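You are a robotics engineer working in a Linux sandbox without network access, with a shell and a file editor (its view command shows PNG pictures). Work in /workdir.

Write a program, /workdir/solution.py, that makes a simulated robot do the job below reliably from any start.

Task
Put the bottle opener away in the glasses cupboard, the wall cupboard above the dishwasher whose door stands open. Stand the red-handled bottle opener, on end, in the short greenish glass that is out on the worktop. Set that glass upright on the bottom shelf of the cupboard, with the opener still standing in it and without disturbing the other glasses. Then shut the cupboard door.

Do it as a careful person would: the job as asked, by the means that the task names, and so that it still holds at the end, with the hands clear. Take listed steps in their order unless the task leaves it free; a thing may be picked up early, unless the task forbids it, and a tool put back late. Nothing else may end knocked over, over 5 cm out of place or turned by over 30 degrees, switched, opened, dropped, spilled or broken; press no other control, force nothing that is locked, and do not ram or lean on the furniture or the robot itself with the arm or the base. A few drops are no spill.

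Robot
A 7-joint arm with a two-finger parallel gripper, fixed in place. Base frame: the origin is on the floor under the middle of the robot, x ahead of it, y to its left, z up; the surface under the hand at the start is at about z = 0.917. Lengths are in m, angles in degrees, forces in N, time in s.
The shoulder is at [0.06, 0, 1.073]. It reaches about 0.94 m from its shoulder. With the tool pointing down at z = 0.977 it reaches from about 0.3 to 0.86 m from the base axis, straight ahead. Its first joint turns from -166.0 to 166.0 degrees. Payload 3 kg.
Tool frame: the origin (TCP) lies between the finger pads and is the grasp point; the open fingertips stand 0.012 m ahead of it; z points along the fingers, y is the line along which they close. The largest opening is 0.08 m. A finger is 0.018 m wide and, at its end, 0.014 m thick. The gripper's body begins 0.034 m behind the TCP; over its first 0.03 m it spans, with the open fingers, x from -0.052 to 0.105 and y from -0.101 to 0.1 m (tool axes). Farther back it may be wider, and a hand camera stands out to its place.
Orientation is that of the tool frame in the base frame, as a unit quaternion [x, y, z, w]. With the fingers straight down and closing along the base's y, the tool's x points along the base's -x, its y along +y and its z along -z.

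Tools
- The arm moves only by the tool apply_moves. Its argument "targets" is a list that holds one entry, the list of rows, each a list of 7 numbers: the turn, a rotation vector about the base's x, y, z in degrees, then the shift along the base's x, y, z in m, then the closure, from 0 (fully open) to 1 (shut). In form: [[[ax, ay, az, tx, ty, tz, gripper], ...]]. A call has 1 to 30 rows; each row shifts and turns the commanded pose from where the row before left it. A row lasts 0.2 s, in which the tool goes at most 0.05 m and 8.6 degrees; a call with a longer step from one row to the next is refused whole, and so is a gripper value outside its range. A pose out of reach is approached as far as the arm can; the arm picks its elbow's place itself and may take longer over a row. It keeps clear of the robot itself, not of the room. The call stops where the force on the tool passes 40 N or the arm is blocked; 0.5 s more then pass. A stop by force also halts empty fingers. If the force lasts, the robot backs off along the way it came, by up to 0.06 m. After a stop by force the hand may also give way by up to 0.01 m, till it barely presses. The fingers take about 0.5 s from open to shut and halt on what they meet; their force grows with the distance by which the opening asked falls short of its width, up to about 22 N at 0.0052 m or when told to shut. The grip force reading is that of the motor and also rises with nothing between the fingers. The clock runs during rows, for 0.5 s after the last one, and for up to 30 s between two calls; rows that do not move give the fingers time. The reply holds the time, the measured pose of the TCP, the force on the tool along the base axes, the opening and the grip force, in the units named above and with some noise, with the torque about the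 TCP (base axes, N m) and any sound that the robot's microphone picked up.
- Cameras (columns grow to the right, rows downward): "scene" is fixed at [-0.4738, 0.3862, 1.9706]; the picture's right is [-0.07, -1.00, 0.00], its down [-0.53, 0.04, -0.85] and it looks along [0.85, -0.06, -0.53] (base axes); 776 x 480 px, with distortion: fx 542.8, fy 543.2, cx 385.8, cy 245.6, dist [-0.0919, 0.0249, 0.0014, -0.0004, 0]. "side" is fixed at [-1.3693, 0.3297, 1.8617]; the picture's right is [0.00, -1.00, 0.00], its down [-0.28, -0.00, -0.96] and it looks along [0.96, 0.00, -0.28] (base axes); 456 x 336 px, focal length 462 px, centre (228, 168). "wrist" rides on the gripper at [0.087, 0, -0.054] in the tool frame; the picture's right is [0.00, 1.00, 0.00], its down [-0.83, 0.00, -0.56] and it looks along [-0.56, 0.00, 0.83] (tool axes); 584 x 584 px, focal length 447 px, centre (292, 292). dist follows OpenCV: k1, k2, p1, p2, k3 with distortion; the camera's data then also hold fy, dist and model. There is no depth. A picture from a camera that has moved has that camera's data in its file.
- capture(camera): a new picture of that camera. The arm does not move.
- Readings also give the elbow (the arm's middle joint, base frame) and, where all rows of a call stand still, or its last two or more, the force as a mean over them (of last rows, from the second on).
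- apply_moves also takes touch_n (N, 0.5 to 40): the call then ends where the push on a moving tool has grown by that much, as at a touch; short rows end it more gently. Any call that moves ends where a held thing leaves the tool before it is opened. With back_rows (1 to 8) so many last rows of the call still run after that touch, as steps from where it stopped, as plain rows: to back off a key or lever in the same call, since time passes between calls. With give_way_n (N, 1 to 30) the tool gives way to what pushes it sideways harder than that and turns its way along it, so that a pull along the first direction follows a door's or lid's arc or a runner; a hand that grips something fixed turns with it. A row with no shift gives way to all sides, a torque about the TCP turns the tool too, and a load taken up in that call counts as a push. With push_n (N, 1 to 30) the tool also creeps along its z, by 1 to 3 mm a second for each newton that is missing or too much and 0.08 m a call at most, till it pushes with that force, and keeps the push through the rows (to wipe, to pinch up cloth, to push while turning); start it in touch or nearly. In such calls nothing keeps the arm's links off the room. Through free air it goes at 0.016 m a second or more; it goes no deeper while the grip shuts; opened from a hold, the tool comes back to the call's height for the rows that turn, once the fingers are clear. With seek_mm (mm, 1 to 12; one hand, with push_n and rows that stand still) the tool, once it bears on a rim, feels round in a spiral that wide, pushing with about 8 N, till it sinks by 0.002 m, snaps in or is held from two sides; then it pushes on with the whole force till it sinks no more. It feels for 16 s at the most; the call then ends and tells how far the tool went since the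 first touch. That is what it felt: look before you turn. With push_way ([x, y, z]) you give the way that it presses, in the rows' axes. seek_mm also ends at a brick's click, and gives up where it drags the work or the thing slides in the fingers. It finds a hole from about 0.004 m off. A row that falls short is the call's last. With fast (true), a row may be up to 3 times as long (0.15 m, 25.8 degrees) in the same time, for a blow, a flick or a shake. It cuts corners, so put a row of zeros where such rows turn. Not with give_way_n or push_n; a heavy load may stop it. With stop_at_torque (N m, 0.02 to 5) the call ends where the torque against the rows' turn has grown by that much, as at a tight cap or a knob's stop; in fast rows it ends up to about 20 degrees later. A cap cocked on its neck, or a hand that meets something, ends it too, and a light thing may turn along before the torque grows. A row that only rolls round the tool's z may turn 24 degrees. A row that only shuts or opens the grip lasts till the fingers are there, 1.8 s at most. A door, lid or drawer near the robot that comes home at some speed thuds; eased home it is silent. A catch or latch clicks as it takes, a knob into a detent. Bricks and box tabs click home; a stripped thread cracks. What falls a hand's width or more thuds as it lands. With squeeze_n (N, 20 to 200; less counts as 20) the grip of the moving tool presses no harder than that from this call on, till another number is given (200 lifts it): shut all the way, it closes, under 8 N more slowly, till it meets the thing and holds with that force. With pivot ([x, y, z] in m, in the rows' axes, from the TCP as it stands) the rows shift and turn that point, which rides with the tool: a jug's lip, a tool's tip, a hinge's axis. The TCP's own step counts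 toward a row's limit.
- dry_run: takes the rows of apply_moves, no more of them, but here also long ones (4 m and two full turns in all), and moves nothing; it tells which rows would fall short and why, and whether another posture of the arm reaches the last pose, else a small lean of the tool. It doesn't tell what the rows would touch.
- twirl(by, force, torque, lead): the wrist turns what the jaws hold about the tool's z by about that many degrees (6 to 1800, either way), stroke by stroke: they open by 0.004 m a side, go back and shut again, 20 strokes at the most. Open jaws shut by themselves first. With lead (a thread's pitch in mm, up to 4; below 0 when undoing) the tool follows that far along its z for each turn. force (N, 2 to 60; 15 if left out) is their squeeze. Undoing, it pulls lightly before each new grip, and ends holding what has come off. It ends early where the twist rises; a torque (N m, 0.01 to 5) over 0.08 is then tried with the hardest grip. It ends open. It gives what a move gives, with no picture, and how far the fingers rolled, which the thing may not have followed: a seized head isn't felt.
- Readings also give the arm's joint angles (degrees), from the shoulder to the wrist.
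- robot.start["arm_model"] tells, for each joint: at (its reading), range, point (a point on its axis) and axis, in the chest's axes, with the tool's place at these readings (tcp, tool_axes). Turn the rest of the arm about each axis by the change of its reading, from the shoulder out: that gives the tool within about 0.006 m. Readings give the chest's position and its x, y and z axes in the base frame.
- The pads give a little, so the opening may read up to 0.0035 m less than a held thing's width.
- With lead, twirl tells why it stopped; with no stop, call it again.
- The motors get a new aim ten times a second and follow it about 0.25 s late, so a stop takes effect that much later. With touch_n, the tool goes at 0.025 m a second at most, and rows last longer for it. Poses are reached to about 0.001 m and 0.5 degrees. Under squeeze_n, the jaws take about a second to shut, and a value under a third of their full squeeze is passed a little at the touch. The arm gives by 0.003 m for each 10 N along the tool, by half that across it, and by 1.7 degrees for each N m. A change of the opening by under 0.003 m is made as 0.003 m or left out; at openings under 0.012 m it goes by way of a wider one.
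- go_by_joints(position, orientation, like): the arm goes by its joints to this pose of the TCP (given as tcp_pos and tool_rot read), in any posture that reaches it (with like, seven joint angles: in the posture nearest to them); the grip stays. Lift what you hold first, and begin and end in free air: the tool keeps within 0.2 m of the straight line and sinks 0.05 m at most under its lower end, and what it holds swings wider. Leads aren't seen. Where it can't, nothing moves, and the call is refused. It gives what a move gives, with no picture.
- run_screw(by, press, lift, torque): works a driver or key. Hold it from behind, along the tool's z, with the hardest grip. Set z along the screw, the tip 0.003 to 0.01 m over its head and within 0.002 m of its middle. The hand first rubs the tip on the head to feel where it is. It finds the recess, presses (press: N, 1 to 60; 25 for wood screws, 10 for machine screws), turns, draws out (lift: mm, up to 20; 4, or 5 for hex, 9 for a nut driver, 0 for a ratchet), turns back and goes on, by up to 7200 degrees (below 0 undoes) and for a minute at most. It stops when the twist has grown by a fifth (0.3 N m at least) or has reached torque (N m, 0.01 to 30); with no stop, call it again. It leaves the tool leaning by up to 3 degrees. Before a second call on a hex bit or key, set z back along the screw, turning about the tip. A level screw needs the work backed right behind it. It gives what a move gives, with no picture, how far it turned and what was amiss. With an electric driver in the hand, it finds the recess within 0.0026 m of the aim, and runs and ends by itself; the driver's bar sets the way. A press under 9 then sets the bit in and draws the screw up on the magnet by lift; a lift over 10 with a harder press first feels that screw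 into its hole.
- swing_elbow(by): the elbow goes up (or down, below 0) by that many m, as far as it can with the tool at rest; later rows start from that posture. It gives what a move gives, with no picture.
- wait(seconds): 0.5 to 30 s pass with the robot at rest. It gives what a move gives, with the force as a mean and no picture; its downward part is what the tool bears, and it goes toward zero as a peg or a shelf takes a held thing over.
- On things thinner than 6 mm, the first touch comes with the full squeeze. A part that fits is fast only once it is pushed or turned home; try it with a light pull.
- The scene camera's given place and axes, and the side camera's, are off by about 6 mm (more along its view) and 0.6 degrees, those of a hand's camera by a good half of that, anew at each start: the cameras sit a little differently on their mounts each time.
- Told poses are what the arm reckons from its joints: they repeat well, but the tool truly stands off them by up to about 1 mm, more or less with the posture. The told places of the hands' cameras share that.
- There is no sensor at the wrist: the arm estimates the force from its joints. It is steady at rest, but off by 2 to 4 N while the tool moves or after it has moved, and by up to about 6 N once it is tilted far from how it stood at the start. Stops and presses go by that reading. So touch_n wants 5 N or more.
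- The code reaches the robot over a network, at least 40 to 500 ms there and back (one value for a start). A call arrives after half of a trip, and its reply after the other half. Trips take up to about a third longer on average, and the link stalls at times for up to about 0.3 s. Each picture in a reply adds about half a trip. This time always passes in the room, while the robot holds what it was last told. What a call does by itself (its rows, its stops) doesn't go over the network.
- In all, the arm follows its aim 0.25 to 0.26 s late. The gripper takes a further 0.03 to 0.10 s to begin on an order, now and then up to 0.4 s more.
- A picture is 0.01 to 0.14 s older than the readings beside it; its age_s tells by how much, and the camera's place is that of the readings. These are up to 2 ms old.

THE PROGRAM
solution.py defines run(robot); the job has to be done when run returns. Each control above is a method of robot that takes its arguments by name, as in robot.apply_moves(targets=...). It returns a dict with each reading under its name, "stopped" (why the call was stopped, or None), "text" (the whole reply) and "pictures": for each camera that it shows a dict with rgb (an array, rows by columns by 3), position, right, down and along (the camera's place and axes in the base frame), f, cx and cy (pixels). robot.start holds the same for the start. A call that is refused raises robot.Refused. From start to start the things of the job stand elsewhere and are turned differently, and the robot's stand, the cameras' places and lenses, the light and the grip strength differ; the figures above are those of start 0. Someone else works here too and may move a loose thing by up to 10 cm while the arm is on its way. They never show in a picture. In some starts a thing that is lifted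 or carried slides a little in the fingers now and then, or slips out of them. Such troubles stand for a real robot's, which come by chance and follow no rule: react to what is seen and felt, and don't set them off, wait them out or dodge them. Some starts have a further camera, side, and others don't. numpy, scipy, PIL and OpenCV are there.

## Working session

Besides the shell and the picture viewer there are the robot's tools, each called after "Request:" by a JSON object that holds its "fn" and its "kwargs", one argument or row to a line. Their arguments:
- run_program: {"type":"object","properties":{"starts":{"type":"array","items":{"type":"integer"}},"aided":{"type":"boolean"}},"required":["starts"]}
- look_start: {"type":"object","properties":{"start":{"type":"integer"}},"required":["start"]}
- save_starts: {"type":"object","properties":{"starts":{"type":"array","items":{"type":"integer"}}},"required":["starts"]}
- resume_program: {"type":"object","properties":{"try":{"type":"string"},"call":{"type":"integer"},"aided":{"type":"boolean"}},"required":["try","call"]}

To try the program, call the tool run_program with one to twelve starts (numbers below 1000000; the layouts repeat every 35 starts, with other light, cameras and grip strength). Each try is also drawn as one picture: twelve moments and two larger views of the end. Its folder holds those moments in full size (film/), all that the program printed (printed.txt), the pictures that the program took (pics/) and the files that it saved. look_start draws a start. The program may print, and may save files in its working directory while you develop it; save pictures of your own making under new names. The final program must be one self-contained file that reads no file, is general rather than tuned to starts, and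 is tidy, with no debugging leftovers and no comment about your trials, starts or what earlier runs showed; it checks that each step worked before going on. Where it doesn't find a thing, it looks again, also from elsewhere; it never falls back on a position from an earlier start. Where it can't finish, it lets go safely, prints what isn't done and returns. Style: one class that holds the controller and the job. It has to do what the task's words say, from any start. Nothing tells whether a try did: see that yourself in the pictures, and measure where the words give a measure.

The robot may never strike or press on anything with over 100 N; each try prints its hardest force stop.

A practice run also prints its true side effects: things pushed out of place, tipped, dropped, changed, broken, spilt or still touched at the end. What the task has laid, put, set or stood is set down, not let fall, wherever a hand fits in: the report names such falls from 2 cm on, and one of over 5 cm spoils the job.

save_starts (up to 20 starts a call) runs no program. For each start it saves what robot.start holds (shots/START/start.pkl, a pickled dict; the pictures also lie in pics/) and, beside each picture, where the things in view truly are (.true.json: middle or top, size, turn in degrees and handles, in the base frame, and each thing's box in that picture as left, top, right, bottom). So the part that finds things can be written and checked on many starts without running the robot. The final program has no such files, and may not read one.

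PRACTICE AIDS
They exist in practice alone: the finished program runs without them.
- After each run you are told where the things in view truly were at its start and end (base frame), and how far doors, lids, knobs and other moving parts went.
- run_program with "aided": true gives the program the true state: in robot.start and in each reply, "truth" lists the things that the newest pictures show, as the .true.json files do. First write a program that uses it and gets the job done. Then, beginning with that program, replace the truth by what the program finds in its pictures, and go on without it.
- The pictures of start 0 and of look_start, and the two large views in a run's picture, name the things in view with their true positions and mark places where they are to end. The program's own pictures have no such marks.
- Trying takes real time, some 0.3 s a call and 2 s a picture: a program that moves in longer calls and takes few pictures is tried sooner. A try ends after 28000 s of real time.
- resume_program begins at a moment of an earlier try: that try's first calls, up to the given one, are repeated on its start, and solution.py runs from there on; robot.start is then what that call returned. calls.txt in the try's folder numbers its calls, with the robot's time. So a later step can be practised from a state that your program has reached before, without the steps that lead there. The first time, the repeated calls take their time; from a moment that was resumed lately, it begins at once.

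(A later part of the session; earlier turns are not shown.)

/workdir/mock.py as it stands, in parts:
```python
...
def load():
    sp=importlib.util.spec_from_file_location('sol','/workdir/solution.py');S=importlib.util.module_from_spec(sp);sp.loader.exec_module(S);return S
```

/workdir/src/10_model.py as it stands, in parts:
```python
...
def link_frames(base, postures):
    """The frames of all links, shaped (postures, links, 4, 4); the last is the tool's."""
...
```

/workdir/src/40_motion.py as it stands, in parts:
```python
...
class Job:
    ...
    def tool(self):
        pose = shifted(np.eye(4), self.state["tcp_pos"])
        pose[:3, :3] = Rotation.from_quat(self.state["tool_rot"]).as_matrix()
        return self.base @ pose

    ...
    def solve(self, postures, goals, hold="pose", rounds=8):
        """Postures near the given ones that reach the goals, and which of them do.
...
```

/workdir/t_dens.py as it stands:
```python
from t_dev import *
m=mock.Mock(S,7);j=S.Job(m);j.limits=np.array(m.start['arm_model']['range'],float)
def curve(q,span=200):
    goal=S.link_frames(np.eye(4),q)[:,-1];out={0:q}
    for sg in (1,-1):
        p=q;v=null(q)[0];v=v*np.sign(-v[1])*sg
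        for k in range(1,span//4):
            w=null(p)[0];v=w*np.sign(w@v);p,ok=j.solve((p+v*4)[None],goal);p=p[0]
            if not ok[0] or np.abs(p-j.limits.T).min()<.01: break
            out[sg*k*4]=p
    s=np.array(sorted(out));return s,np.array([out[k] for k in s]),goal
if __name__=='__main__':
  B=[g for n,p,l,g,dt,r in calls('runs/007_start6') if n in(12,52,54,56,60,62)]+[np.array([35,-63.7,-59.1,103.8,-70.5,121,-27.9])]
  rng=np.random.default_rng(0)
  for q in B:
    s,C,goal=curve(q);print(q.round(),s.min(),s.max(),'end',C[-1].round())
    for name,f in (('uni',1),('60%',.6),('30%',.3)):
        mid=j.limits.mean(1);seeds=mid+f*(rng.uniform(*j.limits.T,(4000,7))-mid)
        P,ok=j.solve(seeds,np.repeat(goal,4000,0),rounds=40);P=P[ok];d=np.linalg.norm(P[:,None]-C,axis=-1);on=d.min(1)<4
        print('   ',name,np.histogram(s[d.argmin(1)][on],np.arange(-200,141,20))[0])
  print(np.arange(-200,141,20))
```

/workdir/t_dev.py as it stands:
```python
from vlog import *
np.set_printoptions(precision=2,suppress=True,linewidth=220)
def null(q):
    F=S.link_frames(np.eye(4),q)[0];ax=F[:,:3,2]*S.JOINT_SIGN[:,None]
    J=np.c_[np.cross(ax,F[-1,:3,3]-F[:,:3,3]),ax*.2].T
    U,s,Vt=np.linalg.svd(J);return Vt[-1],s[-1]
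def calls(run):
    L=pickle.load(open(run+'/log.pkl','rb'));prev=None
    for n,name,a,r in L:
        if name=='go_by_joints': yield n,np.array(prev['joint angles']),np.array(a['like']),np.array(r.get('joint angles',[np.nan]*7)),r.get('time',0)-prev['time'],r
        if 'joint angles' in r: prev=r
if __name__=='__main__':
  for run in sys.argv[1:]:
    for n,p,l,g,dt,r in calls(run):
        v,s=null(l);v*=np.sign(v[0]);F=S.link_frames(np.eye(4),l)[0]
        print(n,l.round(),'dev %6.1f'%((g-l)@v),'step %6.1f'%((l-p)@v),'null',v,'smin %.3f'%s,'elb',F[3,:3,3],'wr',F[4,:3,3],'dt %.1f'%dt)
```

```bash
cd /workdir; export OMP_NUM_THREADS=1 OPENBLAS_NUM_THREADS=1; cat > t_track.py <<'E'
from t_dens import *
np.set_printoptions(precision=0,linewidth=220)
def moves(run):
    L=pickle.load(open(run+'/log.pkl','rb'));prev=None
    for n,name,a,r in L:
        if name=='apply_moves' and 'joint angles' in r: yield n,prev,a,r
        if 'joint angles' in r: prev=r
def track(q,T,rows):
    qs=[q]
    for r in rows:
        T=T.copy();T[:3,:3]=Rotation.from_rotvec(np.radians(r[:3])).as_matrix()@T[:3,:3];T[:3,3]+=r[3:6]
        q=j.solve(q[None],T[None],rounds=4)[0][0];qs.append(q)
    return np.array(qs),T
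if __name__=='__main__':
  E=[]
  for n,p,a,r in moves(sys.argv[1]):
    q0=np.array(p['joint angles']);g=np.array(r['joint angles']);qs,T=track(q0,tool(p),a['targets'][0]);q=qs[-1]
    v,s=null(q);e=(g-q)@v;pl=(a['plan']-q)@v if 'plan' in a else 0
    de=np.linalg.norm(np.diff(S.link_frames(np.eye(4),np.array([q,g]))[:,3,:3,3],axis=0));pe=np.linalg.norm(tool(r)[:3,3]-T[:3,3])
    smin=min(null(x)[1] for x in qs);E.append((abs(e),de))
    if abs(e)>4 or pe>.004 or r['stopped']: print(n,q0,'->',q,'got',g,'e %.1f plan %.1f elbow %.3f pos %.3f smin %.3f'%(e,pl,de,pe,smin),'dt/row %.2f'%((r['time']-p['time'])/len(qs)),(r['stopped'] or '')[:80])
  np.set_printoptions(precision=3);print(np.quantile(E,[.5,.8,.9,.95,.99],axis=0))
E
python3 t_track.py runs/011_start7 | cut -c1-250
```

```text
15 [ -76.   27.  -14.   70.  -88.   49. -119.] -> [ -97.    7.  -14.   57.  -45.   58. -153.] got [ -94.    8.  -18.   57.  -44.   58. -153.] e 4.4 plan 17.6 elbow 0.001 pos 0.000 smin 0.054 dt/row 0.29 
16 [ -94.    8.  -18.   57.  -44.   58. -153.] -> [ -81.   11.   -3.   52.  -23.   53. -124.] got [ -78.   11.   -6.   52.  -22.   52. -124.] e -4.3 plan 23.0 elbow 0.002 pos 0.001 smin 0.045 dt/row 0.25 
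17 [ -78.   11.   -6.   52.  -22.   52. -124.] -> [ -60.    7.   13.   65.   -4.   47. -120.] got [ -58.    7.   10.   65.   -3.   47. -121.] e -4.6 plan 16.8 elbow 0.002 pos 0.001 smin 0.045 dt/row 0.25 
22 [-44.   4.  15.  65.  16.  45. -80.] -> [-53.  17.  -1.  67.  13.  37. -24.] got [-57.  16.   3.  68.  11.  36. -23.] e 5.8 plan 39.8 elbow 0.004 pos 0.001 smin 0.060 dt/row 0.25 
24 [-69.  20. -10.  72.  18.  38.  -5.] -> [-72.  21.  -8.  87.  40.  10.  16.] got [-75.  21.  -5.  87.  38.   9.  18.] e 5.0 plan 51.7 elbow 0.004 pos 0.002 smin 0.041 dt/row 0.26 
44 [ -36.    9.  -18.   80.  -89.   93. -196.] -> [ -27.   20.   -7.   91.  -77.   90. -166.] got [ -30.   20.   -3.   92.  -78.   91. -166.] e 4.7 plan 28.2 elbow 0.005 pos 0.001 smin 0.089 dt/row 0.25 
65 [-77.  -2. -16. 117. -13. 108. -29.] -> [-83.  28. -16.  96.  -1.  98. -51.] got [-86.  28. -13.  96.  -2.  99. -50.] e 4.4 plan -13.1 elbow 0.006 pos 0.001 smin 0.096 dt/row 0.25 
97 [-23. -28.   2. 113.  25.  16.  10.] -> [-51. -13.  14. 128.  65. -21.  13.] got [-42. -12.   7. 128.  66. -23.  10.] e -11.3 plan -38.5 elbow 0.009 pos 0.001 smin 0.015 dt/row 0.26 
98 [-42. -12.   7. 128.  66. -23.  10.] -> [-49. -15.  20.  95.  47.  13.  17.] got [-46. -15.  17.  95.  43.  13.  19.] e 5.6 plan 8.2 elbow 0.004 pos 0.000 smin 0.008 dt/row 0.25 
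101 [-62.  -6.  22.  84. -17.  27. -53.] -> [-78.  -5.   5.  81. -31.  31. -79.] got [-74.  -5.   0.  80. -31.  31. -79.] e 6.1 plan -21.4 elbow 0.002 pos 0.001 smin 0.060 dt/row 0.31 
112 [-16.   8.  28.  62. -81. 115. -61.] -> [-39.  12.  11.  95. -70. 101. -12.] got [-42.  12.  14.  95. -71. 102. -12.] e -4.4 plan -10.9 elbow 0.003 pos 0.002 smin 0.055 dt/row 0.25 
115 [-68.  -3. -21. 116. -74. 104.  48.] -> [-78.  16. -29.  86. -66. 100.  59.] got [-83.  16. -23.  86. -67. 101.  60.] e 7.9 plan 34.6 elbow 0.006 pos 0.001 smin 0.091 dt/row 0.25 
146 [-12.   1. -26. 147. -84.  72. -17.] -> [-12.  11. -26. 142. -91.  73. -24.] got [ -9.  11. -30. 142. -91.  72. -24.] e -4.6 plan 45.2 elbow 0.003 pos 0.001 smin 0.117 dt/row 0.25 
157 [-56.  -2. -61. 136.  25.  52.  16.] -> [-60.  -8. -69. 145.  69.  59.  40.] got [-56. -10. -73. 145.  68.  58.  41.] e -5.5 plan 10.0 elbow 0.007 pos 0.001 smin 0.049 dt/row 0.25 
161 [-70.  20. -73. 128.  91.  94.  76.] -> [-65.   4. -95. 135.  84. 101.  59.] got [-65.   9. -95. 135.  86. 104.  59.] e 4.3 plan 31.3 elbow 0.022 pos 0.000 smin 0.016 dt/row 0.26 
163 [ -64.   14. -104.  141.   71.  122.   43.] -> [-80.  -6. -82. 133.  69. 110.  50.] got [-72.   9. -94. 132.  75. 123.  46.] e -5.8 plan -15.1 elbow 0.077 pos 0.001 smin 0.007 dt/row 0.25 
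164 [-72.   9. -94. 132.  75. 123.  46.] -> [-80.   8. -99. 122.  80. 123.  47.] got [-82.  11. -98. 122.  82. 125.  47.] e -4.2 plan -12.4 elbow 0.012 pos 0.000 smin 0.018 dt/row 0.25 
182 [-27.  -6. -30. 110.  81.  16. -84.] -> [ -36.   -6.  -19.  115.   82.  -17. -129.] got [ -28.   -7.  -27.  115.   79.  -18. -127.] e 11.5 plan -1.2 elbow 0.005 pos 0.001 smin 0.003 dt/row 0.26 
189 [ -85.   13.  -47.   89.   10.  -10. -177.] -> [ -57.   10.  -68.   79.   -8.    3. -161.] got [ -54.   11.  -72.   79.   -2.    3. -165.] e -8.3 plan 63.2 elbow 0.007 pos 0.001 smin 0.021 dt/row 0.25 
195 [ -73.   84.  -76.   94.    4.   54. -102.] -> [-89.  88. -85.  89.   2.  52. -96.] got [-89.  83. -81.  89.  -6.  52. -92.] e 11.0 plan 61.8 elbow 0.023 pos 0.001 smin 0.084 dt/row 0.25 
257 [-88.   1. -12.  78. -42. 127.  60.] -> [-74.  -5.   3.  76. -23. 127.  79.] got [-71.  -5.   0.  76. -23. 127.  80.] e 4.0 plan -25.9 elbow 0.001 pos 0.000 smin 0.085 dt/row 0.25 
[[1.161 0.001]
 [2.855 0.003]
 [3.706 0.004]
 [4.616 0.006]
 [9.819 0.018]]
```

```bash
cd /workdir && cat build.sh && wc -l src/* && cat src/10_model.py
```

```text
cd /workdir; cat src/[1-8]*.py > solution.py; [ -n "$1" ] && cat src/90_$1.py >> solution.py; python3 -m py_compile solution.py
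  273 src/10_model.py
  122 src/20_view.py
  135 src/30_fine.py
  331 src/40_motion.py
  110 src/45_find.py
  305 src/50_job.py
    5 src/90_dev.py
   26 src/90_exp.py
 1307 total
"""Stand the bottle opener in the green glass, put the glass in the cupboard, shut the door.

Places are in the kitchen frame: its origin is on the floor under the cupboard door's hinge,
x points into the wall, y to the left and z up. Where that frame lies is found from the pictures.
Lengths are in m and angles in degrees.
"""
from contextlib import suppress
from itertools import product

import cv2
import numpy as np
from scipy.spatial.transform import Rotation

UP = np.array([0.0, 0.0, 1.0])

# The arm: modified Denavit-Hartenberg rows (a, d, alpha), and how its readings map to them.
SHOULDER = (0.06, 0.0, 1.073)
LINKS = ((0, 0, 0), (0, 0, -90), (0, 0.316, 90), (0.0825, 0, 90),
         (-0.0825, 0.384, -90), (0, 0, 90), (0.088, 0.207, 90))
JOINT_SIGN = np.array([1, 1, 1, -1, 1, -1, 1])
JOINT_ZERO = np.array([0, 0, 0, 0, 0, 180, 180])
JOINT_WEIGHT = np.array([1.0, 1.0, 1.0, 1.0, 0.7, 0.7, 0.5])

# Balls (x, y, z, radius) that cover each link in its own frame; the last is the tool frame.
LINK_BALLS = (
    [(0, 0, -0.25, 0.09), (0, 0, -0.15, 0.065), (0, 0, -0.05, 0.065), (0, -0.075, 0, 0.06)],
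    [(0, 0, 0.075, 0.06), (0, -0.07, 0.03, 0.062), (0, -0.13, 0, 0.06), (0, -0.19, 0, 0.06)],
    [(0, 0, -0.07, 0.06), (0.04, 0.025, -0.035, 0.06), (0.0825, 0.06, 0, 0.06)],
    [(0, 0, 0.06, 0.06), (0, 0, 0, 0.058), (-0.04, 0.04, 0.025, 0.06), (-0.0825, 0.09, 0, 0.06)],
    [(0, 0, -0.23, 0.06), (0, 0.03, -0.175, 0.056), (0, 0.07, -0.12, 0.044),
     (0, 0.085, -0.065, 0.044), (0, 0.085, 0, 0.054), (0, 0.04, 0, 0.052)],
    [(0, 0, 0.01, 0.052), (0.045, 0.005, 0.01, 0.054), (0.088, 0.045, 0, 0.048),
     (0.088, -0.01, 0, 0.048)],
    [(0, 0, -0.14, 0.048), (0, 0, -0.112, 0.046), (0, 0.07, -0.108, 0.018)]
    + [(x, y, -0.122, 0.024) for x in (-0.018, 0.018) for y in (-0.05, -0.075)]
    + [(0, y, -0.053, 0.021) for y in np.linspace(-0.081, 0.081, 7)]
    + [(0, y, -0.082, 0.03) for y in np.linspace(-0.072, 0.072, 5)]
    + [(-0.043, y, z, 0.012) for y in (-0.007, 0.007) for z in (-0.054, -0.068)]
    + [(0.06, 0, -0.076, 0.012), (0.092, 0, -0.06, 0.02)],
)
FINGERTIP = 0.012

# The kitchen's furniture as boxes (x0, x1, y0, y1, z0, z1) with the look of their surface.
WORKTOP, SHELF = 0.91, 1.364
SHELF_FRONT, SHELF_RIGHT = 0.011, -0.568
DOOR_WIDTH, DOOR_FACE, DOOR_BOTTOM = 0.584, -0.009, 1.347
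DARK, WOOD, PALE, MIXED = range(4)
FURNITURE = (
    ((-0.294, 0.32, -2.2, 0.06, 0.87, WORKTOP), DARK),       # worktop
    ((-0.32, 0.3, -2.2, 0.6, 0.0, 0.87), MIXED),             # oven and dishwasher
    ((-0.27, 0.25, -1.2, -0.605, WORKTOP, 0.917), DARK),     # hob
    ((-0.21, 0.22, -1.16, -0.655, WORKTOP, 0.962), DARK),    # pan supports
    ((-1.2, -0.3, 0.03, 0.6, 0.12, 0.87), WOOD),             # sink unit
    ((-1.21, -0.3, 0.005, 0.06, 0.87, WORKTOP), DARK),       # worktop round the sink
    ((-1.21, -0.9, 0.06, 0.6, 0.87, WORKTOP), DARK),
    ((-0.9, 0.3, 0.06, 0.6, 0.87, 0.915), MIXED),            # sink
    ((-0.3, 0.14, 0.1, 0.52, WORKTOP, 1.05), MIXED),         # dish rack
    ((0.312, 0.5, -2.2, 0.8, 0.0, 2.6), PALE),               # tiled wall
    ((-1.21, 0.3, 0.6, 0.8, 0.0, 2.6), PALE),                # window wall
    ((-1.85, -1.21, 0.27, 0.8, 0.0, 2.6), PALE),             # pillar
    ((-0.186, 0.3, -1.21, -0.625, 1.83, 1.9), MIXED),        # cooker hood
    ((-0.01, 0.3, -2.4, -1.28, 1.315, 2.1), WOOD),           # next wall cupboard
    ((-0.019, 0.3, -0.595, 0.012, 1.315, 1.346), WOOD),      # pelmet
    ((SHELF_FRONT, 0.3, SHELF_RIGHT, -0.015, 1.346, SHELF), PALE),  # bottom shelf
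    ((0.032, 0.3, SHELF_RIGHT, -0.015, 1.582, 2.064), PALE),  # shelves above it
    ((0.283, 0.3, SHELF_RIGHT, -0.015, SHELF, 1.582), PALE),  # back panel
    ((SHELF_FRONT, 0.3, -0.587, SHELF_RIGHT, 1.346, 2.064), WOOD),  # side panels
    ((SHELF_FRONT, 0.3, -0.015, 0.004, 1.346, 2.064), WOOD),
    ((0.013, 0.3, SHELF_RIGHT, -0.567, SHELF, 2.064), PALE),  # their linings
    ((0.013, 0.3, -0.016, -0.015, SHELF, 2.064), PALE),
)
DOOR_PARTS = (
    ((DOOR_FACE, 0.009, -DOOR_WIDTH, 0.0, DOOR_BOTTOM, 2.063), WOOD),
    ((-0.044, DOOR_FACE, -0.537, -0.523, 1.38, 1.58), MIXED),  # handle
)
KITCHEN_ROLL = ((0.127, -0.018), 0.075, WORKTOP, 1.2)
ROBOT_STAND = (  # in the base frame
    ((-0.195, -0.115, 0.125, 0.205, 0.7, 1.55), MIXED),
    ((-0.23, -0.04, 0.1, 0.26, 1.49, 1.64), MIXED),
    ((-0.23, 0.17, -0.17, 0.22, 0.0, 0.745), MIXED),
)

# Edges to look for: one end, the other end, the way to the side with more of a shade, that shade.
PAD_EDGES = [edge for s in (-1, 1) for edge in (  # the open fingers' black pads, in the tool frame
    ((0.009, s * 0.0491, -0.004), (0.009, s * 0.0491, 0.011), (0, s, 0), "light"),
    ((0.008, s * 0.0481, -0.005), (-0.007, s * 0.0481, -0.005), (0, s, 0), "light"))]
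KITCHEN_EDGES = (
    ((SHELF_FRONT, -0.56, 1.3485), (SHELF_FRONT, -0.1, 1.3485), (0, 0, -1), "wood"),
    ((SHELF_FRONT, SHELF_RIGHT, 1.37), (SHELF_FRONT, SHELF_RIGHT, 1.6), (0, -1, 0), "wood"),
    ((SHELF_FRONT, -0.585, 1.37), (SHELF_FRONT, -0.585, 1.6), (0, 1, 0), "wood"),
    ((0.312, -0.75, WORKTOP), (0.312, -0.1, WORKTOP), (0, 0, 1), "light"),
    ((-0.292, -0.6, WORKTOP), (-0.292, -0.02, WORKTOP), (-1, 0, 0), "light"),
)
DOOR_EDGES = (
    ((0, -0.05, DOOR_BOTTOM), (0, -DOOR_WIDTH, DOOR_BOTTOM), (0, 0, 1), "wood"),
    ((0, -DOOR_WIDTH, DOOR_BOTTOM), (0, -DOOR_WIDTH, 1.65), (0, 1, 0), "wood"),
    ((-0.037, -0.524, 1.38), (-0.037, -0.524, 1.58), (0, 1, 0), "wood"),
    ((-0.037, -0.536, 1.38), (-0.037, -0.536, 1.58), (0, -1, 0), "wood"),
)

# The things of the job.
GLASS_RADIUS, GLASS_HEIGHT, GLASS_FLOOR = 0.035, 0.08, 0.012
TUMBLER_RADIUS, TUMBLER_HEIGHT = 0.035, 0.095
HANDLE = ((-0.022, 0.0058), (-0.011, 0.0106), (0.007, 0.011), (0.035, 0.009), (0.065, 0.0058))
OPENER_TIP = 0.118  # from the thickest part of its handle, which is called its middle here
OPENER_BALLS = ((-0.008, 0.015), (0.015, 0.014), (0.04, 0.013), (0.065, 0.014), (0.097, 0.023))
OPENER_AXIS = WORKTOP + 0.0115
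LOOKOUTS = ((-0.04, -0.38), (-0.04, -0.18), (-0.04, -0.58), (0.13, -0.35), (-0.18, -0.35))

# How the glass is held: the grip's height over its foot, and its foot's over the shelf.
GRIP_HEIGHT, LIFT = 0.052, 0.022


def unit(v):
    return v / (np.linalg.norm(v, axis=-1, keepdims=True) + 1e-12)


def heading(azimuth):
    a = np.radians(azimuth)
    return np.stack([np.cos(a), np.sin(a), np.zeros_like(a)], -1)


def azimuth_of(v):
    return np.degrees(np.arctan2(v[..., 1], v[..., 0]))


def wrap(angle):
    return (angle + 180) % 360 - 180


def grid(*values):
    """Every combination of the values, as one array for each of them."""
    return np.array(list(product(*values)), float).T


def place(x, y, z):
    return np.stack(np.broadcast_arrays(x, y, z), -1).astype(float)


def shifted(poses, shift):
    offsets = np.zeros(np.shape(shift)[:-1] + (4, 4))
    offsets[..., :3, 3] = shift
    return poses + offsets


def flat_pose(x, y, yaw):
    poses = np.tile(np.eye(4), np.shape(yaw) + (1, 1))
    poses[..., :3, 0], poses[..., :3, 1] = heading(yaw), heading(yaw + 90)
    return shifted(poses, place(x, y, 0))


def apply(pose, points):
    return np.asarray(points, float) @ pose[:3, :3].T + pose[:3, 3]


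def aim(point, azimuth, pitch, roll=0.0):
    """Tool poses that point along an azimuth, pitched down, with the camera on the upper side.

    The roll turns them about the level line of that azimuth.
    """
    azimuth, pitch, roll = np.broadcast_arrays(azimuth, np.radians(pitch), np.radians(roll))
    ahead, left = heading(azimuth), heading(azimuth + 90)
    up = np.cos(roll)[..., None] * UP + np.sin(roll)[..., None] * left
    c, s = np.cos(pitch)[..., None], np.sin(pitch)[..., None]
    x, z = s * ahead + c * up, c * ahead - s * up
    poses = np.tile(np.eye(4), azimuth.shape + (1, 1))
    poses[..., :3, :] = np.stack([x, np.cross(z, x), z, np.broadcast_to(point, x.shape)], -1)
    return poses


def side_grasp(foot, azimuth, pitch):
    """Tool poses that hold the glass from the side, with the gripper's body clear of its rim."""
    p = np.radians(pitch)
    short = GLASS_RADIUS * np.cos(p) + (GLASS_HEIGHT - GRIP_HEIGHT) * np.sin(p) - 0.031
    poses = aim(foot + GRIP_HEIGHT * UP, azimuth, pitch)
    return shifted(poses, -poses[..., :3, 2] * short[..., None])


def turn_between(a, b):
    """Rotation vectors (radians) that turn the axes of poses a into those of b."""
    m = b[..., :3, :3] @ np.swapaxes(a[..., :3, :3], -1, -2)
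    v = np.stack([m[..., 2, 1] - m[..., 1, 2], m[..., 0, 2] - m[..., 2, 0],
                  m[..., 1, 0] - m[..., 0, 1]], -1)
    angle = np.arctan2(np.linalg.norm(v, axis=-1), np.trace(m, axis1=-2, axis2=-1) - 1)
    return unit(v) * angle[..., None]


def alike(a, b, distance, angle):
    return (np.linalg.norm(a[:3, 3] - b[:3, 3]) < distance
            and np.linalg.norm(turn_between(a, b)) < np.radians(angle))


def link_frames(base, postures):
    """The frames of all links, shaped (postures, links, 4, 4); the last is the tool's."""
    angles = np.radians(np.atleast_2d(postures) * JOINT_SIGN + JOINT_ZERO)
    frame, frames = base @ shifted(np.eye(4), SHOULDER), []
    for (a, d, alpha), angle in zip(LINKS, angles.T):
        c, s = np.cos(angle), np.sin(angle)
        ca, sa = np.cos(np.radians(alpha)), np.sin(np.radians(alpha))
        step = np.tile([[0, 0, 0, a], [0, 0, -sa, -d * sa], [0, 0, ca, d * ca], [0, 0, 0, 1.0]],
                       (len(angle), 1, 1))
        step[:, 0, 0], step[:, 1, 0], step[:, 2, 0] = c, s * ca, s * sa
        step[:, 0, 1], step[:, 1, 1], step[:, 2, 1] = -s, c * ca, c * sa
        frame = frame @ step
        frames.append(frame)
    return np.stack(frames, 1)


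def place_balls(frames, balls):
    """Middles (postures, balls, 3) and radii of the balls that ride on the given frames."""
    balls = [np.reshape(group, (-1, 4)) for group in balls]
    middles = [group[:, :3] @ np.swapaxes(frames[:, i, :3, :3], 1, 2) + frames[:, i, None, :3, 3]
               for i, group in enumerate(balls)]
    return np.concatenate(middles, 1).astype(np.float32), np.concatenate(balls)[:, 3]


def finger_balls(opening):
    return [(0, side * (opening / 2 + out), z, radius) for side in (-1, 1)
            for out, z, radius in ((0.007, 0.002, 0.012), (0.013, -0.02, 0.014))]


def boxes(parts, pose=np.eye(4)):
    """Solids as rows: middle (3), half size (3), rounding of the upright edges, yaw, look."""
    rows = []
    for bounds, look in parts:
        low, high = np.reshape(bounds, (3, 2)).T
        rows.append([*apply(pose, (low + high) / 2), *(high - low) / 2, 0,
                     azimuth_of(pose[:3, 0]), look])
    return rows


def cylinder(middle, radius, bottom, top):
    return [middle[0], middle[1], (bottom + top) / 2, 0, 0, (top - bottom) / 2, radius, 0, MIXED]


def door_pose(angle):
    return flat_pose(0, 0, -angle)


def in_solid_axes(vectors, solids):
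    """Components of vectors (..., solids, 3) along the solids' own axes."""
    c, s = np.float32(heading(solids[:, 7]).T[:2])
    x, y, z = np.moveaxis(vectors, -1, 0)
    return c * x + s * y, c * y - s * x, z


def distance_to(points, solids):
    """Signed distance from each point to the nearest solid."""
    solids = np.array(solids, np.float32)
    local = in_solid_axes(points[..., None, :] - solids[:, :3], solids)
    x, y, z = (np.abs(v) - half for v, half in zip(local, solids[:, 3:6].T))

    def corner(u, v):
        outside = np.sqrt(np.maximum(u, 0) ** 2 + np.maximum(v, 0) ** 2)
        return outside + np.minimum(np.maximum(u, v), 0)

    return corner(corner(x, y) - solids[:, 6], z).min(-1)


def first_hit(origin, rays, solids):
    """How far each ray runs, and the look of the solid that it meets."""
    solids = np.array(solids, np.float32)
    half = solids[:, 3:6] + solids[:, 6:7] * np.float32([1, 1, 0])
    starts = in_solid_axes(np.float32(origin) - solids[:, :3], solids)
    ways = in_solid_axes(np.float32(rays)[:, None], solids)
    enter, leave = np.float32(0), np.float32(99)
    for start, way, size in zip(starts, ways, half.T):
        pace = 1 / (way + np.float32(1e-9))
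        middle, span = -start * pace, size * np.abs(pace)
        enter, leave = np.maximum(enter, middle - span), np.minimum(leave, middle + span)
    reach = np.where((enter < leave) & (enter > 0), enter, np.inf)
    nearest = reach.min(1)
    return nearest, np.where(np.isfinite(nearest), solids[reach.argmin(1), 8], MIXED).astype(int)
```

```bash
cd /workdir && cat src/20_view.py src/30_fine.py
```

```text
def camera_pose(picture):
    pose = np.eye(4)
    pose[:3] = np.stack([picture[k] for k in ("right", "down", "along", "position")], 1)
    return pose


def seen_from(pose, picture):
    return dict(picture, **dict(zip(("right", "down", "along", "position"), pose[:3].T)))


def lens(picture):
    matrix = np.array([[picture["f"], 0, picture["cx"] - 0.5],
                       [0, picture.get("fy", picture["f"]), picture["cy"] - 0.5], [0, 0, 1]])
    return matrix, np.array(picture.get("dist", np.zeros(5)), float)


def pixel_rays(picture, pixels):
    """Unit rays through pixels, in the camera's own axes."""
    flat = cv2.undistortPoints(np.float64(pixels)[:, None], *lens(picture))[:, 0]
    return unit(np.c_[flat, np.ones(len(flat))])


def project(picture, points):
    """Where points appear in a picture of the hand camera; far outside it if behind the lens."""
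    pose = camera_pose(picture)
    local = (points - pose[:3, 3]) @ pose[:3, :3]
    pixels = local @ lens(picture)[0].T
    ahead = local[..., 2:] > 0.01
    return np.where(ahead, pixels[..., :2] / np.maximum(local[..., 2:], 0.01), -1e3)


def sample(image, pixels, outside=0.0):
    """The image's values at an array of pixels, which is shaped (rows, columns, 2)."""
    return cv2.remap(np.float32(image), np.float32(pixels), None, cv2.INTER_LINEAR,
                     borderMode=cv2.BORDER_CONSTANT, borderValue=(outside,) * 3)


def ramp(value, low, high):
    return np.clip((value - low) / (high - low), 0, 1)


def smooth(picture, sigma):
    return cv2.GaussianBlur(np.float32(picture["rgb"]), (0, 0), sigma)


def warmth(rgb):
    return (rgb[..., 0] - rgb[..., 2]) / (rgb.sum(-1) + 45)


def surface_looks(picture, sigma):
    """For each pixel, how much it looks DARK, like WOOD and PALE."""
    rgb = smooth(picture, sigma)
    grey, warm = rgb.mean(-1), warmth(rgb)
    wood = ramp(warm - np.percentile(warm[grey > 60], 10), 0.09, 0.16)
    white = np.percentile(grey, 97) + 60
    dark = (1 - wood) * ramp(grey / white, 0.28, 0.16)
    return np.stack([dark, wood, 1 - wood - dark], -1)


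def climb(score, start, steps, halvings):
    """Pattern search for the greatest score; returns the place and its score."""
    best, steps = np.array(start, float), np.array(steps, float)
    moves = np.unique(grid(*[(-1, 0, 1)] * len(best)).T * (steps > 0), axis=0)
    moves = moves[np.abs(moves).sum(1) > 0]
    top = score(best)
    for _ in range(halvings):
        for _ in range(8):
            tries = best + moves * steps
            scores = [score(values) for values in tries]
            if max(scores) <= top:
                break
            best, top = tries[np.argmax(scores)], max(scores)
        steps /= 2
    return best, top


def ray_evidence(picture, arm_balls, count):
    """About so many rays of a picture (base frame) that miss the robot, and what they show."""
    rows, columns = picture["rgb"].shape[:2]
    stride = np.sqrt(rows * columns / count)
    pixels = grid(np.arange(stride / 2, columns, stride), np.arange(stride / 2, rows, stride)).T
    pose = camera_pose(picture)
    origin, rays = pose[:3, 3], pixel_rays(picture, pixels) @ pose[:3, :3].T
    offsets, radii = arm_balls[0] - origin, arm_balls[1]
    along = rays @ offsets.T
    distance = np.linalg.norm(offsets, axis=1)
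    on_arm = (along > 0) & (distance ** 2 - along ** 2 < radii ** 2) & (distance > 2 * radii)
    free = ~on_arm.any(1) & np.isinf(first_hit(origin, rays, boxes(ROBOT_STAND))[0])
    looks = sample(surface_looks(picture, stride / 4), pixels[None, free])[0]
    return origin, rays[free], np.c_[looks - 0.2 - looks.mean(0) / 2, np.zeros(len(looks))]


def agreement(evidence, x, y, yaw, door):
    """How well the furniture explains the rays, with the base and the door standing so."""
    base = flat_pose(x, y, yaw)
    solids = boxes(DOOR_PARTS, door_pose(door)) + FURNITURE_SOLIDS
    total = 0.0
    for origin, rays, looks in evidence:
        seen = first_hit(apply(base, origin), rays @ base[:3, :3].T, solids)[1]
        total += looks[np.arange(len(seen)), seen].sum()
    return total / sum(len(rays) for _, rays, _ in evidence)


def fit_kitchen(shots):
    """The base's x, y and yaw in the kitchen and the door's angle, and how well they fit.

    Each shot is a picture in the base frame with the balls of the arm at that time.
    """
    coarse, fine = ([ray_evidence(*shot, count) for shot in shots] for count in (300, 2500))
    stands = grid(np.arange(-1.05, -0.4, 0.1), np.arange(-1.4, -0.15, 0.1),
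                  np.arange(-180, 180, 12), [60]).T
    best = stands[np.argsort([-agreement(coarse, *stand) for stand in stands])[:10]]
    rough = [climb(lambda v: agreement(coarse, *v), stand, (0.05, 0.05, 5, 0), 2)
             for stand in best]
    stand = max(rough, key=lambda found: agreement(fine, *found[0]))[0]
    stand[3] = max(range(0, 106, 5), key=lambda door: agreement(fine, *stand[:3], door))
    return climb(lambda v: agreement(fine, *v), stand, (0.02, 0.02, 1.5, 3), 3)


FURNITURE_SOLIDS = boxes(FURNITURE) + [cylinder(*KITCHEN_ROLL)]


def shades(picture):
    """How light and how wood-coloured each pixel is, in steps of a clear contrast."""
    rgb = smooth(picture, 0.8)
    red, green = rgb[..., 0], rgb[..., 1]
    return {"light": np.log(rgb.mean(-1) + 12) / 0.5, "wood": (red - green) / (red + green + 40) / 0.08}


def edge_score(picture, edges, poses):
    """How well the picture shows the edges, for each of the poses that they might have."""
    images, total = shades(picture), 0.0
    for a, b, side, shade in edges:
        line = np.linspace(a, b, 20)
        points = np.vstack([line, line[10] + 0.002 * np.array(side)])
        pixels = project(picture, points @ np.swapaxes(poses[:, :3, :3], 1, 2) + poses[:, None, :3, 3])
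        normal = unit(pixels[:, 11] - pixels[:, 10])[:, ::-1] * (1, -1)
        normal *= np.sign(((pixels[:, -1] - pixels[:, 10]) * normal).sum(1, keepdims=True))
        for width in (1.2, 2.5, 5):
            more, less = (sample(images[shade], pixels[:, :-1] + way * normal[:, None], np.nan)
                          for way in (width, -width))
            total += np.nan_to_num(np.tanh(more - less)).mean(1) / 3
    return total


def search(score, spans, count):
    """Where within the spans about zero a score of many places at once is greatest."""
    best, spans = np.zeros(len(spans)), np.array(spans, float)
    for _ in range(3):
        tries = best + grid(*np.linspace(-spans, spans, count).T).T
        scores = score(*tries.T)
        best, spans, count = tries[scores.argmax()], spans * 3 / (count - 1), 9
    return best, scores.max()


def find_rims(picture, middle, span, radius, contrast):
    """Level, bright rings within a span of a point, best first, as (score, place)."""
    size = max(int(picture["f"] * 0.004 / np.linalg.norm(picture["position"] - middle)), 2)
    disc = cv2.getStructuringElement(cv2.MORPH_ELLIPSE, (2 * size + 1,) * 2)
    ridges = np.tanh(cv2.morphologyEx(shades(picture)["light"], cv2.MORPH_TOPHAT, disc) / contrast)
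    steps = np.arange(-span - 0.045, span + 0.045, 0.001)
    plane = middle + place(steps[:, None], steps, 0)
    off = np.abs(np.hypot(*np.mgrid[-45:46, -45:46]) / 1000 - radius)
    on, beside = off < 0.001, (off > 0.004) & (off < 0.008)
    scores = cv2.filter2D(sample(ridges, project(picture, plane)), -1,
                          on / on.sum() - beside / beside.sum())[45:-45, 45:-45]
    plane, rims = plane[45:-45, 45:-45], []
    for _ in range(10):
        best = np.unravel_index(scores.argmax(), scores.shape)
        rims.append((scores[best], plane[best]))
        scores[np.linalg.norm(plane - plane[best], axis=-1) < 2 * radius - 0.005] = -1
    return rims


def red_patches(picture):
    """The outlines of the largest red patches."""
    red, green, blue = np.moveaxis(smooth(picture, 1.0), -1, 0)
    excess, near = red - green, np.ones((7, 7))
    mask = (excess > 0.3 * (red + green) + 6) & (green - blue < 0.3 * excess)
    mask &= excess > cv2.dilate(excess, near) / 2
    mask = cv2.morphologyEx(np.uint8(mask), cv2.MORPH_CLOSE, near)
    outlines = cv2.findContours(mask, cv2.RETR_EXTERNAL, cv2.CHAIN_APPROX_SIMPLE)[0]
    return [outline[:, 0] for outline in sorted(outlines, key=cv2.contourArea, reverse=True)[:4]
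            if cv2.contourArea(outline) > 150]


def filled(picture, pixels):
    mask = np.zeros(picture["rgb"].shape[:2], np.uint8)
    return cv2.fillConvexPoly(mask, cv2.convexHull(np.int32(pixels * 16)), 1, shift=4)


def handle_match(picture, patch, middle, way):
    """The overlap of a filled patch with the opener's handle, if that points along the way."""
    across = unit(np.cross(way, (0.3, 0.5, 0.8)))
    circle = heading(np.arange(0, 360, 20.0))[:, :2] @ (across, np.cross(way, across))
    points = np.vstack([middle + along * way + radius * circle for along, radius in HANDLE])
    handle = filled(picture, project(picture, points))
    return cv2.countNonZero(handle & patch) / max(cv2.countNonZero(handle | patch), 1)


def find_lying_opener(picture):
    """The best match for the opener on the worktop, its middle and the way to its head."""
    best = (0.0, None, None)
    for outline in red_patches(picture):
        rays = pixel_rays(picture, outline) @ camera_pose(picture)[:3, :3].T
        if rays[:, 2].max() > -0.1:
            continue
        points = picture["position"] + rays * (OPENER_AXIS - picture["position"][2]) / rays[:, 2:]
        (x, y), (length, width), angle = cv2.minAreaRect(np.float32(points[:, :2]))
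        if not 0.05 < max(length, width) < 0.2:
            continue
        patch = filled(picture, outline)
        for head in angle + 90 * (width > length) + np.array([0, 180]):
            start = (*((x, y) - 0.022 * heading(head)[:2]), head)
            found, match = climb(lambda v: handle_match(picture, patch, place(*v[:2], OPENER_AXIS),
                                                        heading(v[2])), start, (0.004, 0.004, 4), 4)
            if match > best[0]:
                best = (match, place(*found[:2], OPENER_AXIS), heading(found[2]))
    return best


def find_standing_opener(picture, foot):
    """The best match for the opener in a glass with its foot there, and the azimuth of its lean."""
    def match(patch, lean, tilt, off):
        way = -unit(UP + np.tan(np.radians(tilt)) * heading(lean))
        at_rim = foot + GLASS_HEIGHT * UP + min(abs(off), 0.027) * heading(lean)
        middle = at_rim - way * ((GLASS_HEIGHT - GLASS_FLOOR) / way[2] + OPENER_TIP)
        return handle_match(picture, patch, middle, way) * (abs(tilt) < 42)

    best = (0.0, None)
    for outline in red_patches(picture):
        patch = filled(picture, outline)
        start = max(grid(range(0, 360, 15), (14, 24, 34), [0.023]).T, key=lambda v: match(patch, *v))
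        found, score = climb(lambda v: match(patch, *v), start, (8, 5, 0.003), 2)
        if score > best[0]:
            best = (score, found[0])
    return best


def find_held_opener(picture, middle, way):
    """The same as for a lying opener, for one between the fingers, in the tool frame."""
    def pose(x, z, angle):
        return middle + (x, 0, z), Rotation.from_euler("y", angle, degrees=True).apply(way)

    def match(patch, x, z, angle):
        change = np.hypot(x, z) / 0.5 + abs(angle) / 1000
        return handle_match(picture, patch, *pose(x, z, angle)) - change

    best = (0.0, None, None)
    for outline, angle in product(red_patches(picture), (0, 20, 45, 70)):
        patch = filled(picture, outline)
        found, score = climb(lambda v: match(patch, *v), (0, 0, angle), (0.003, 0.003, 6), 3)
        if score > best[0]:
            best = (score, *pose(*found))
    return best
```

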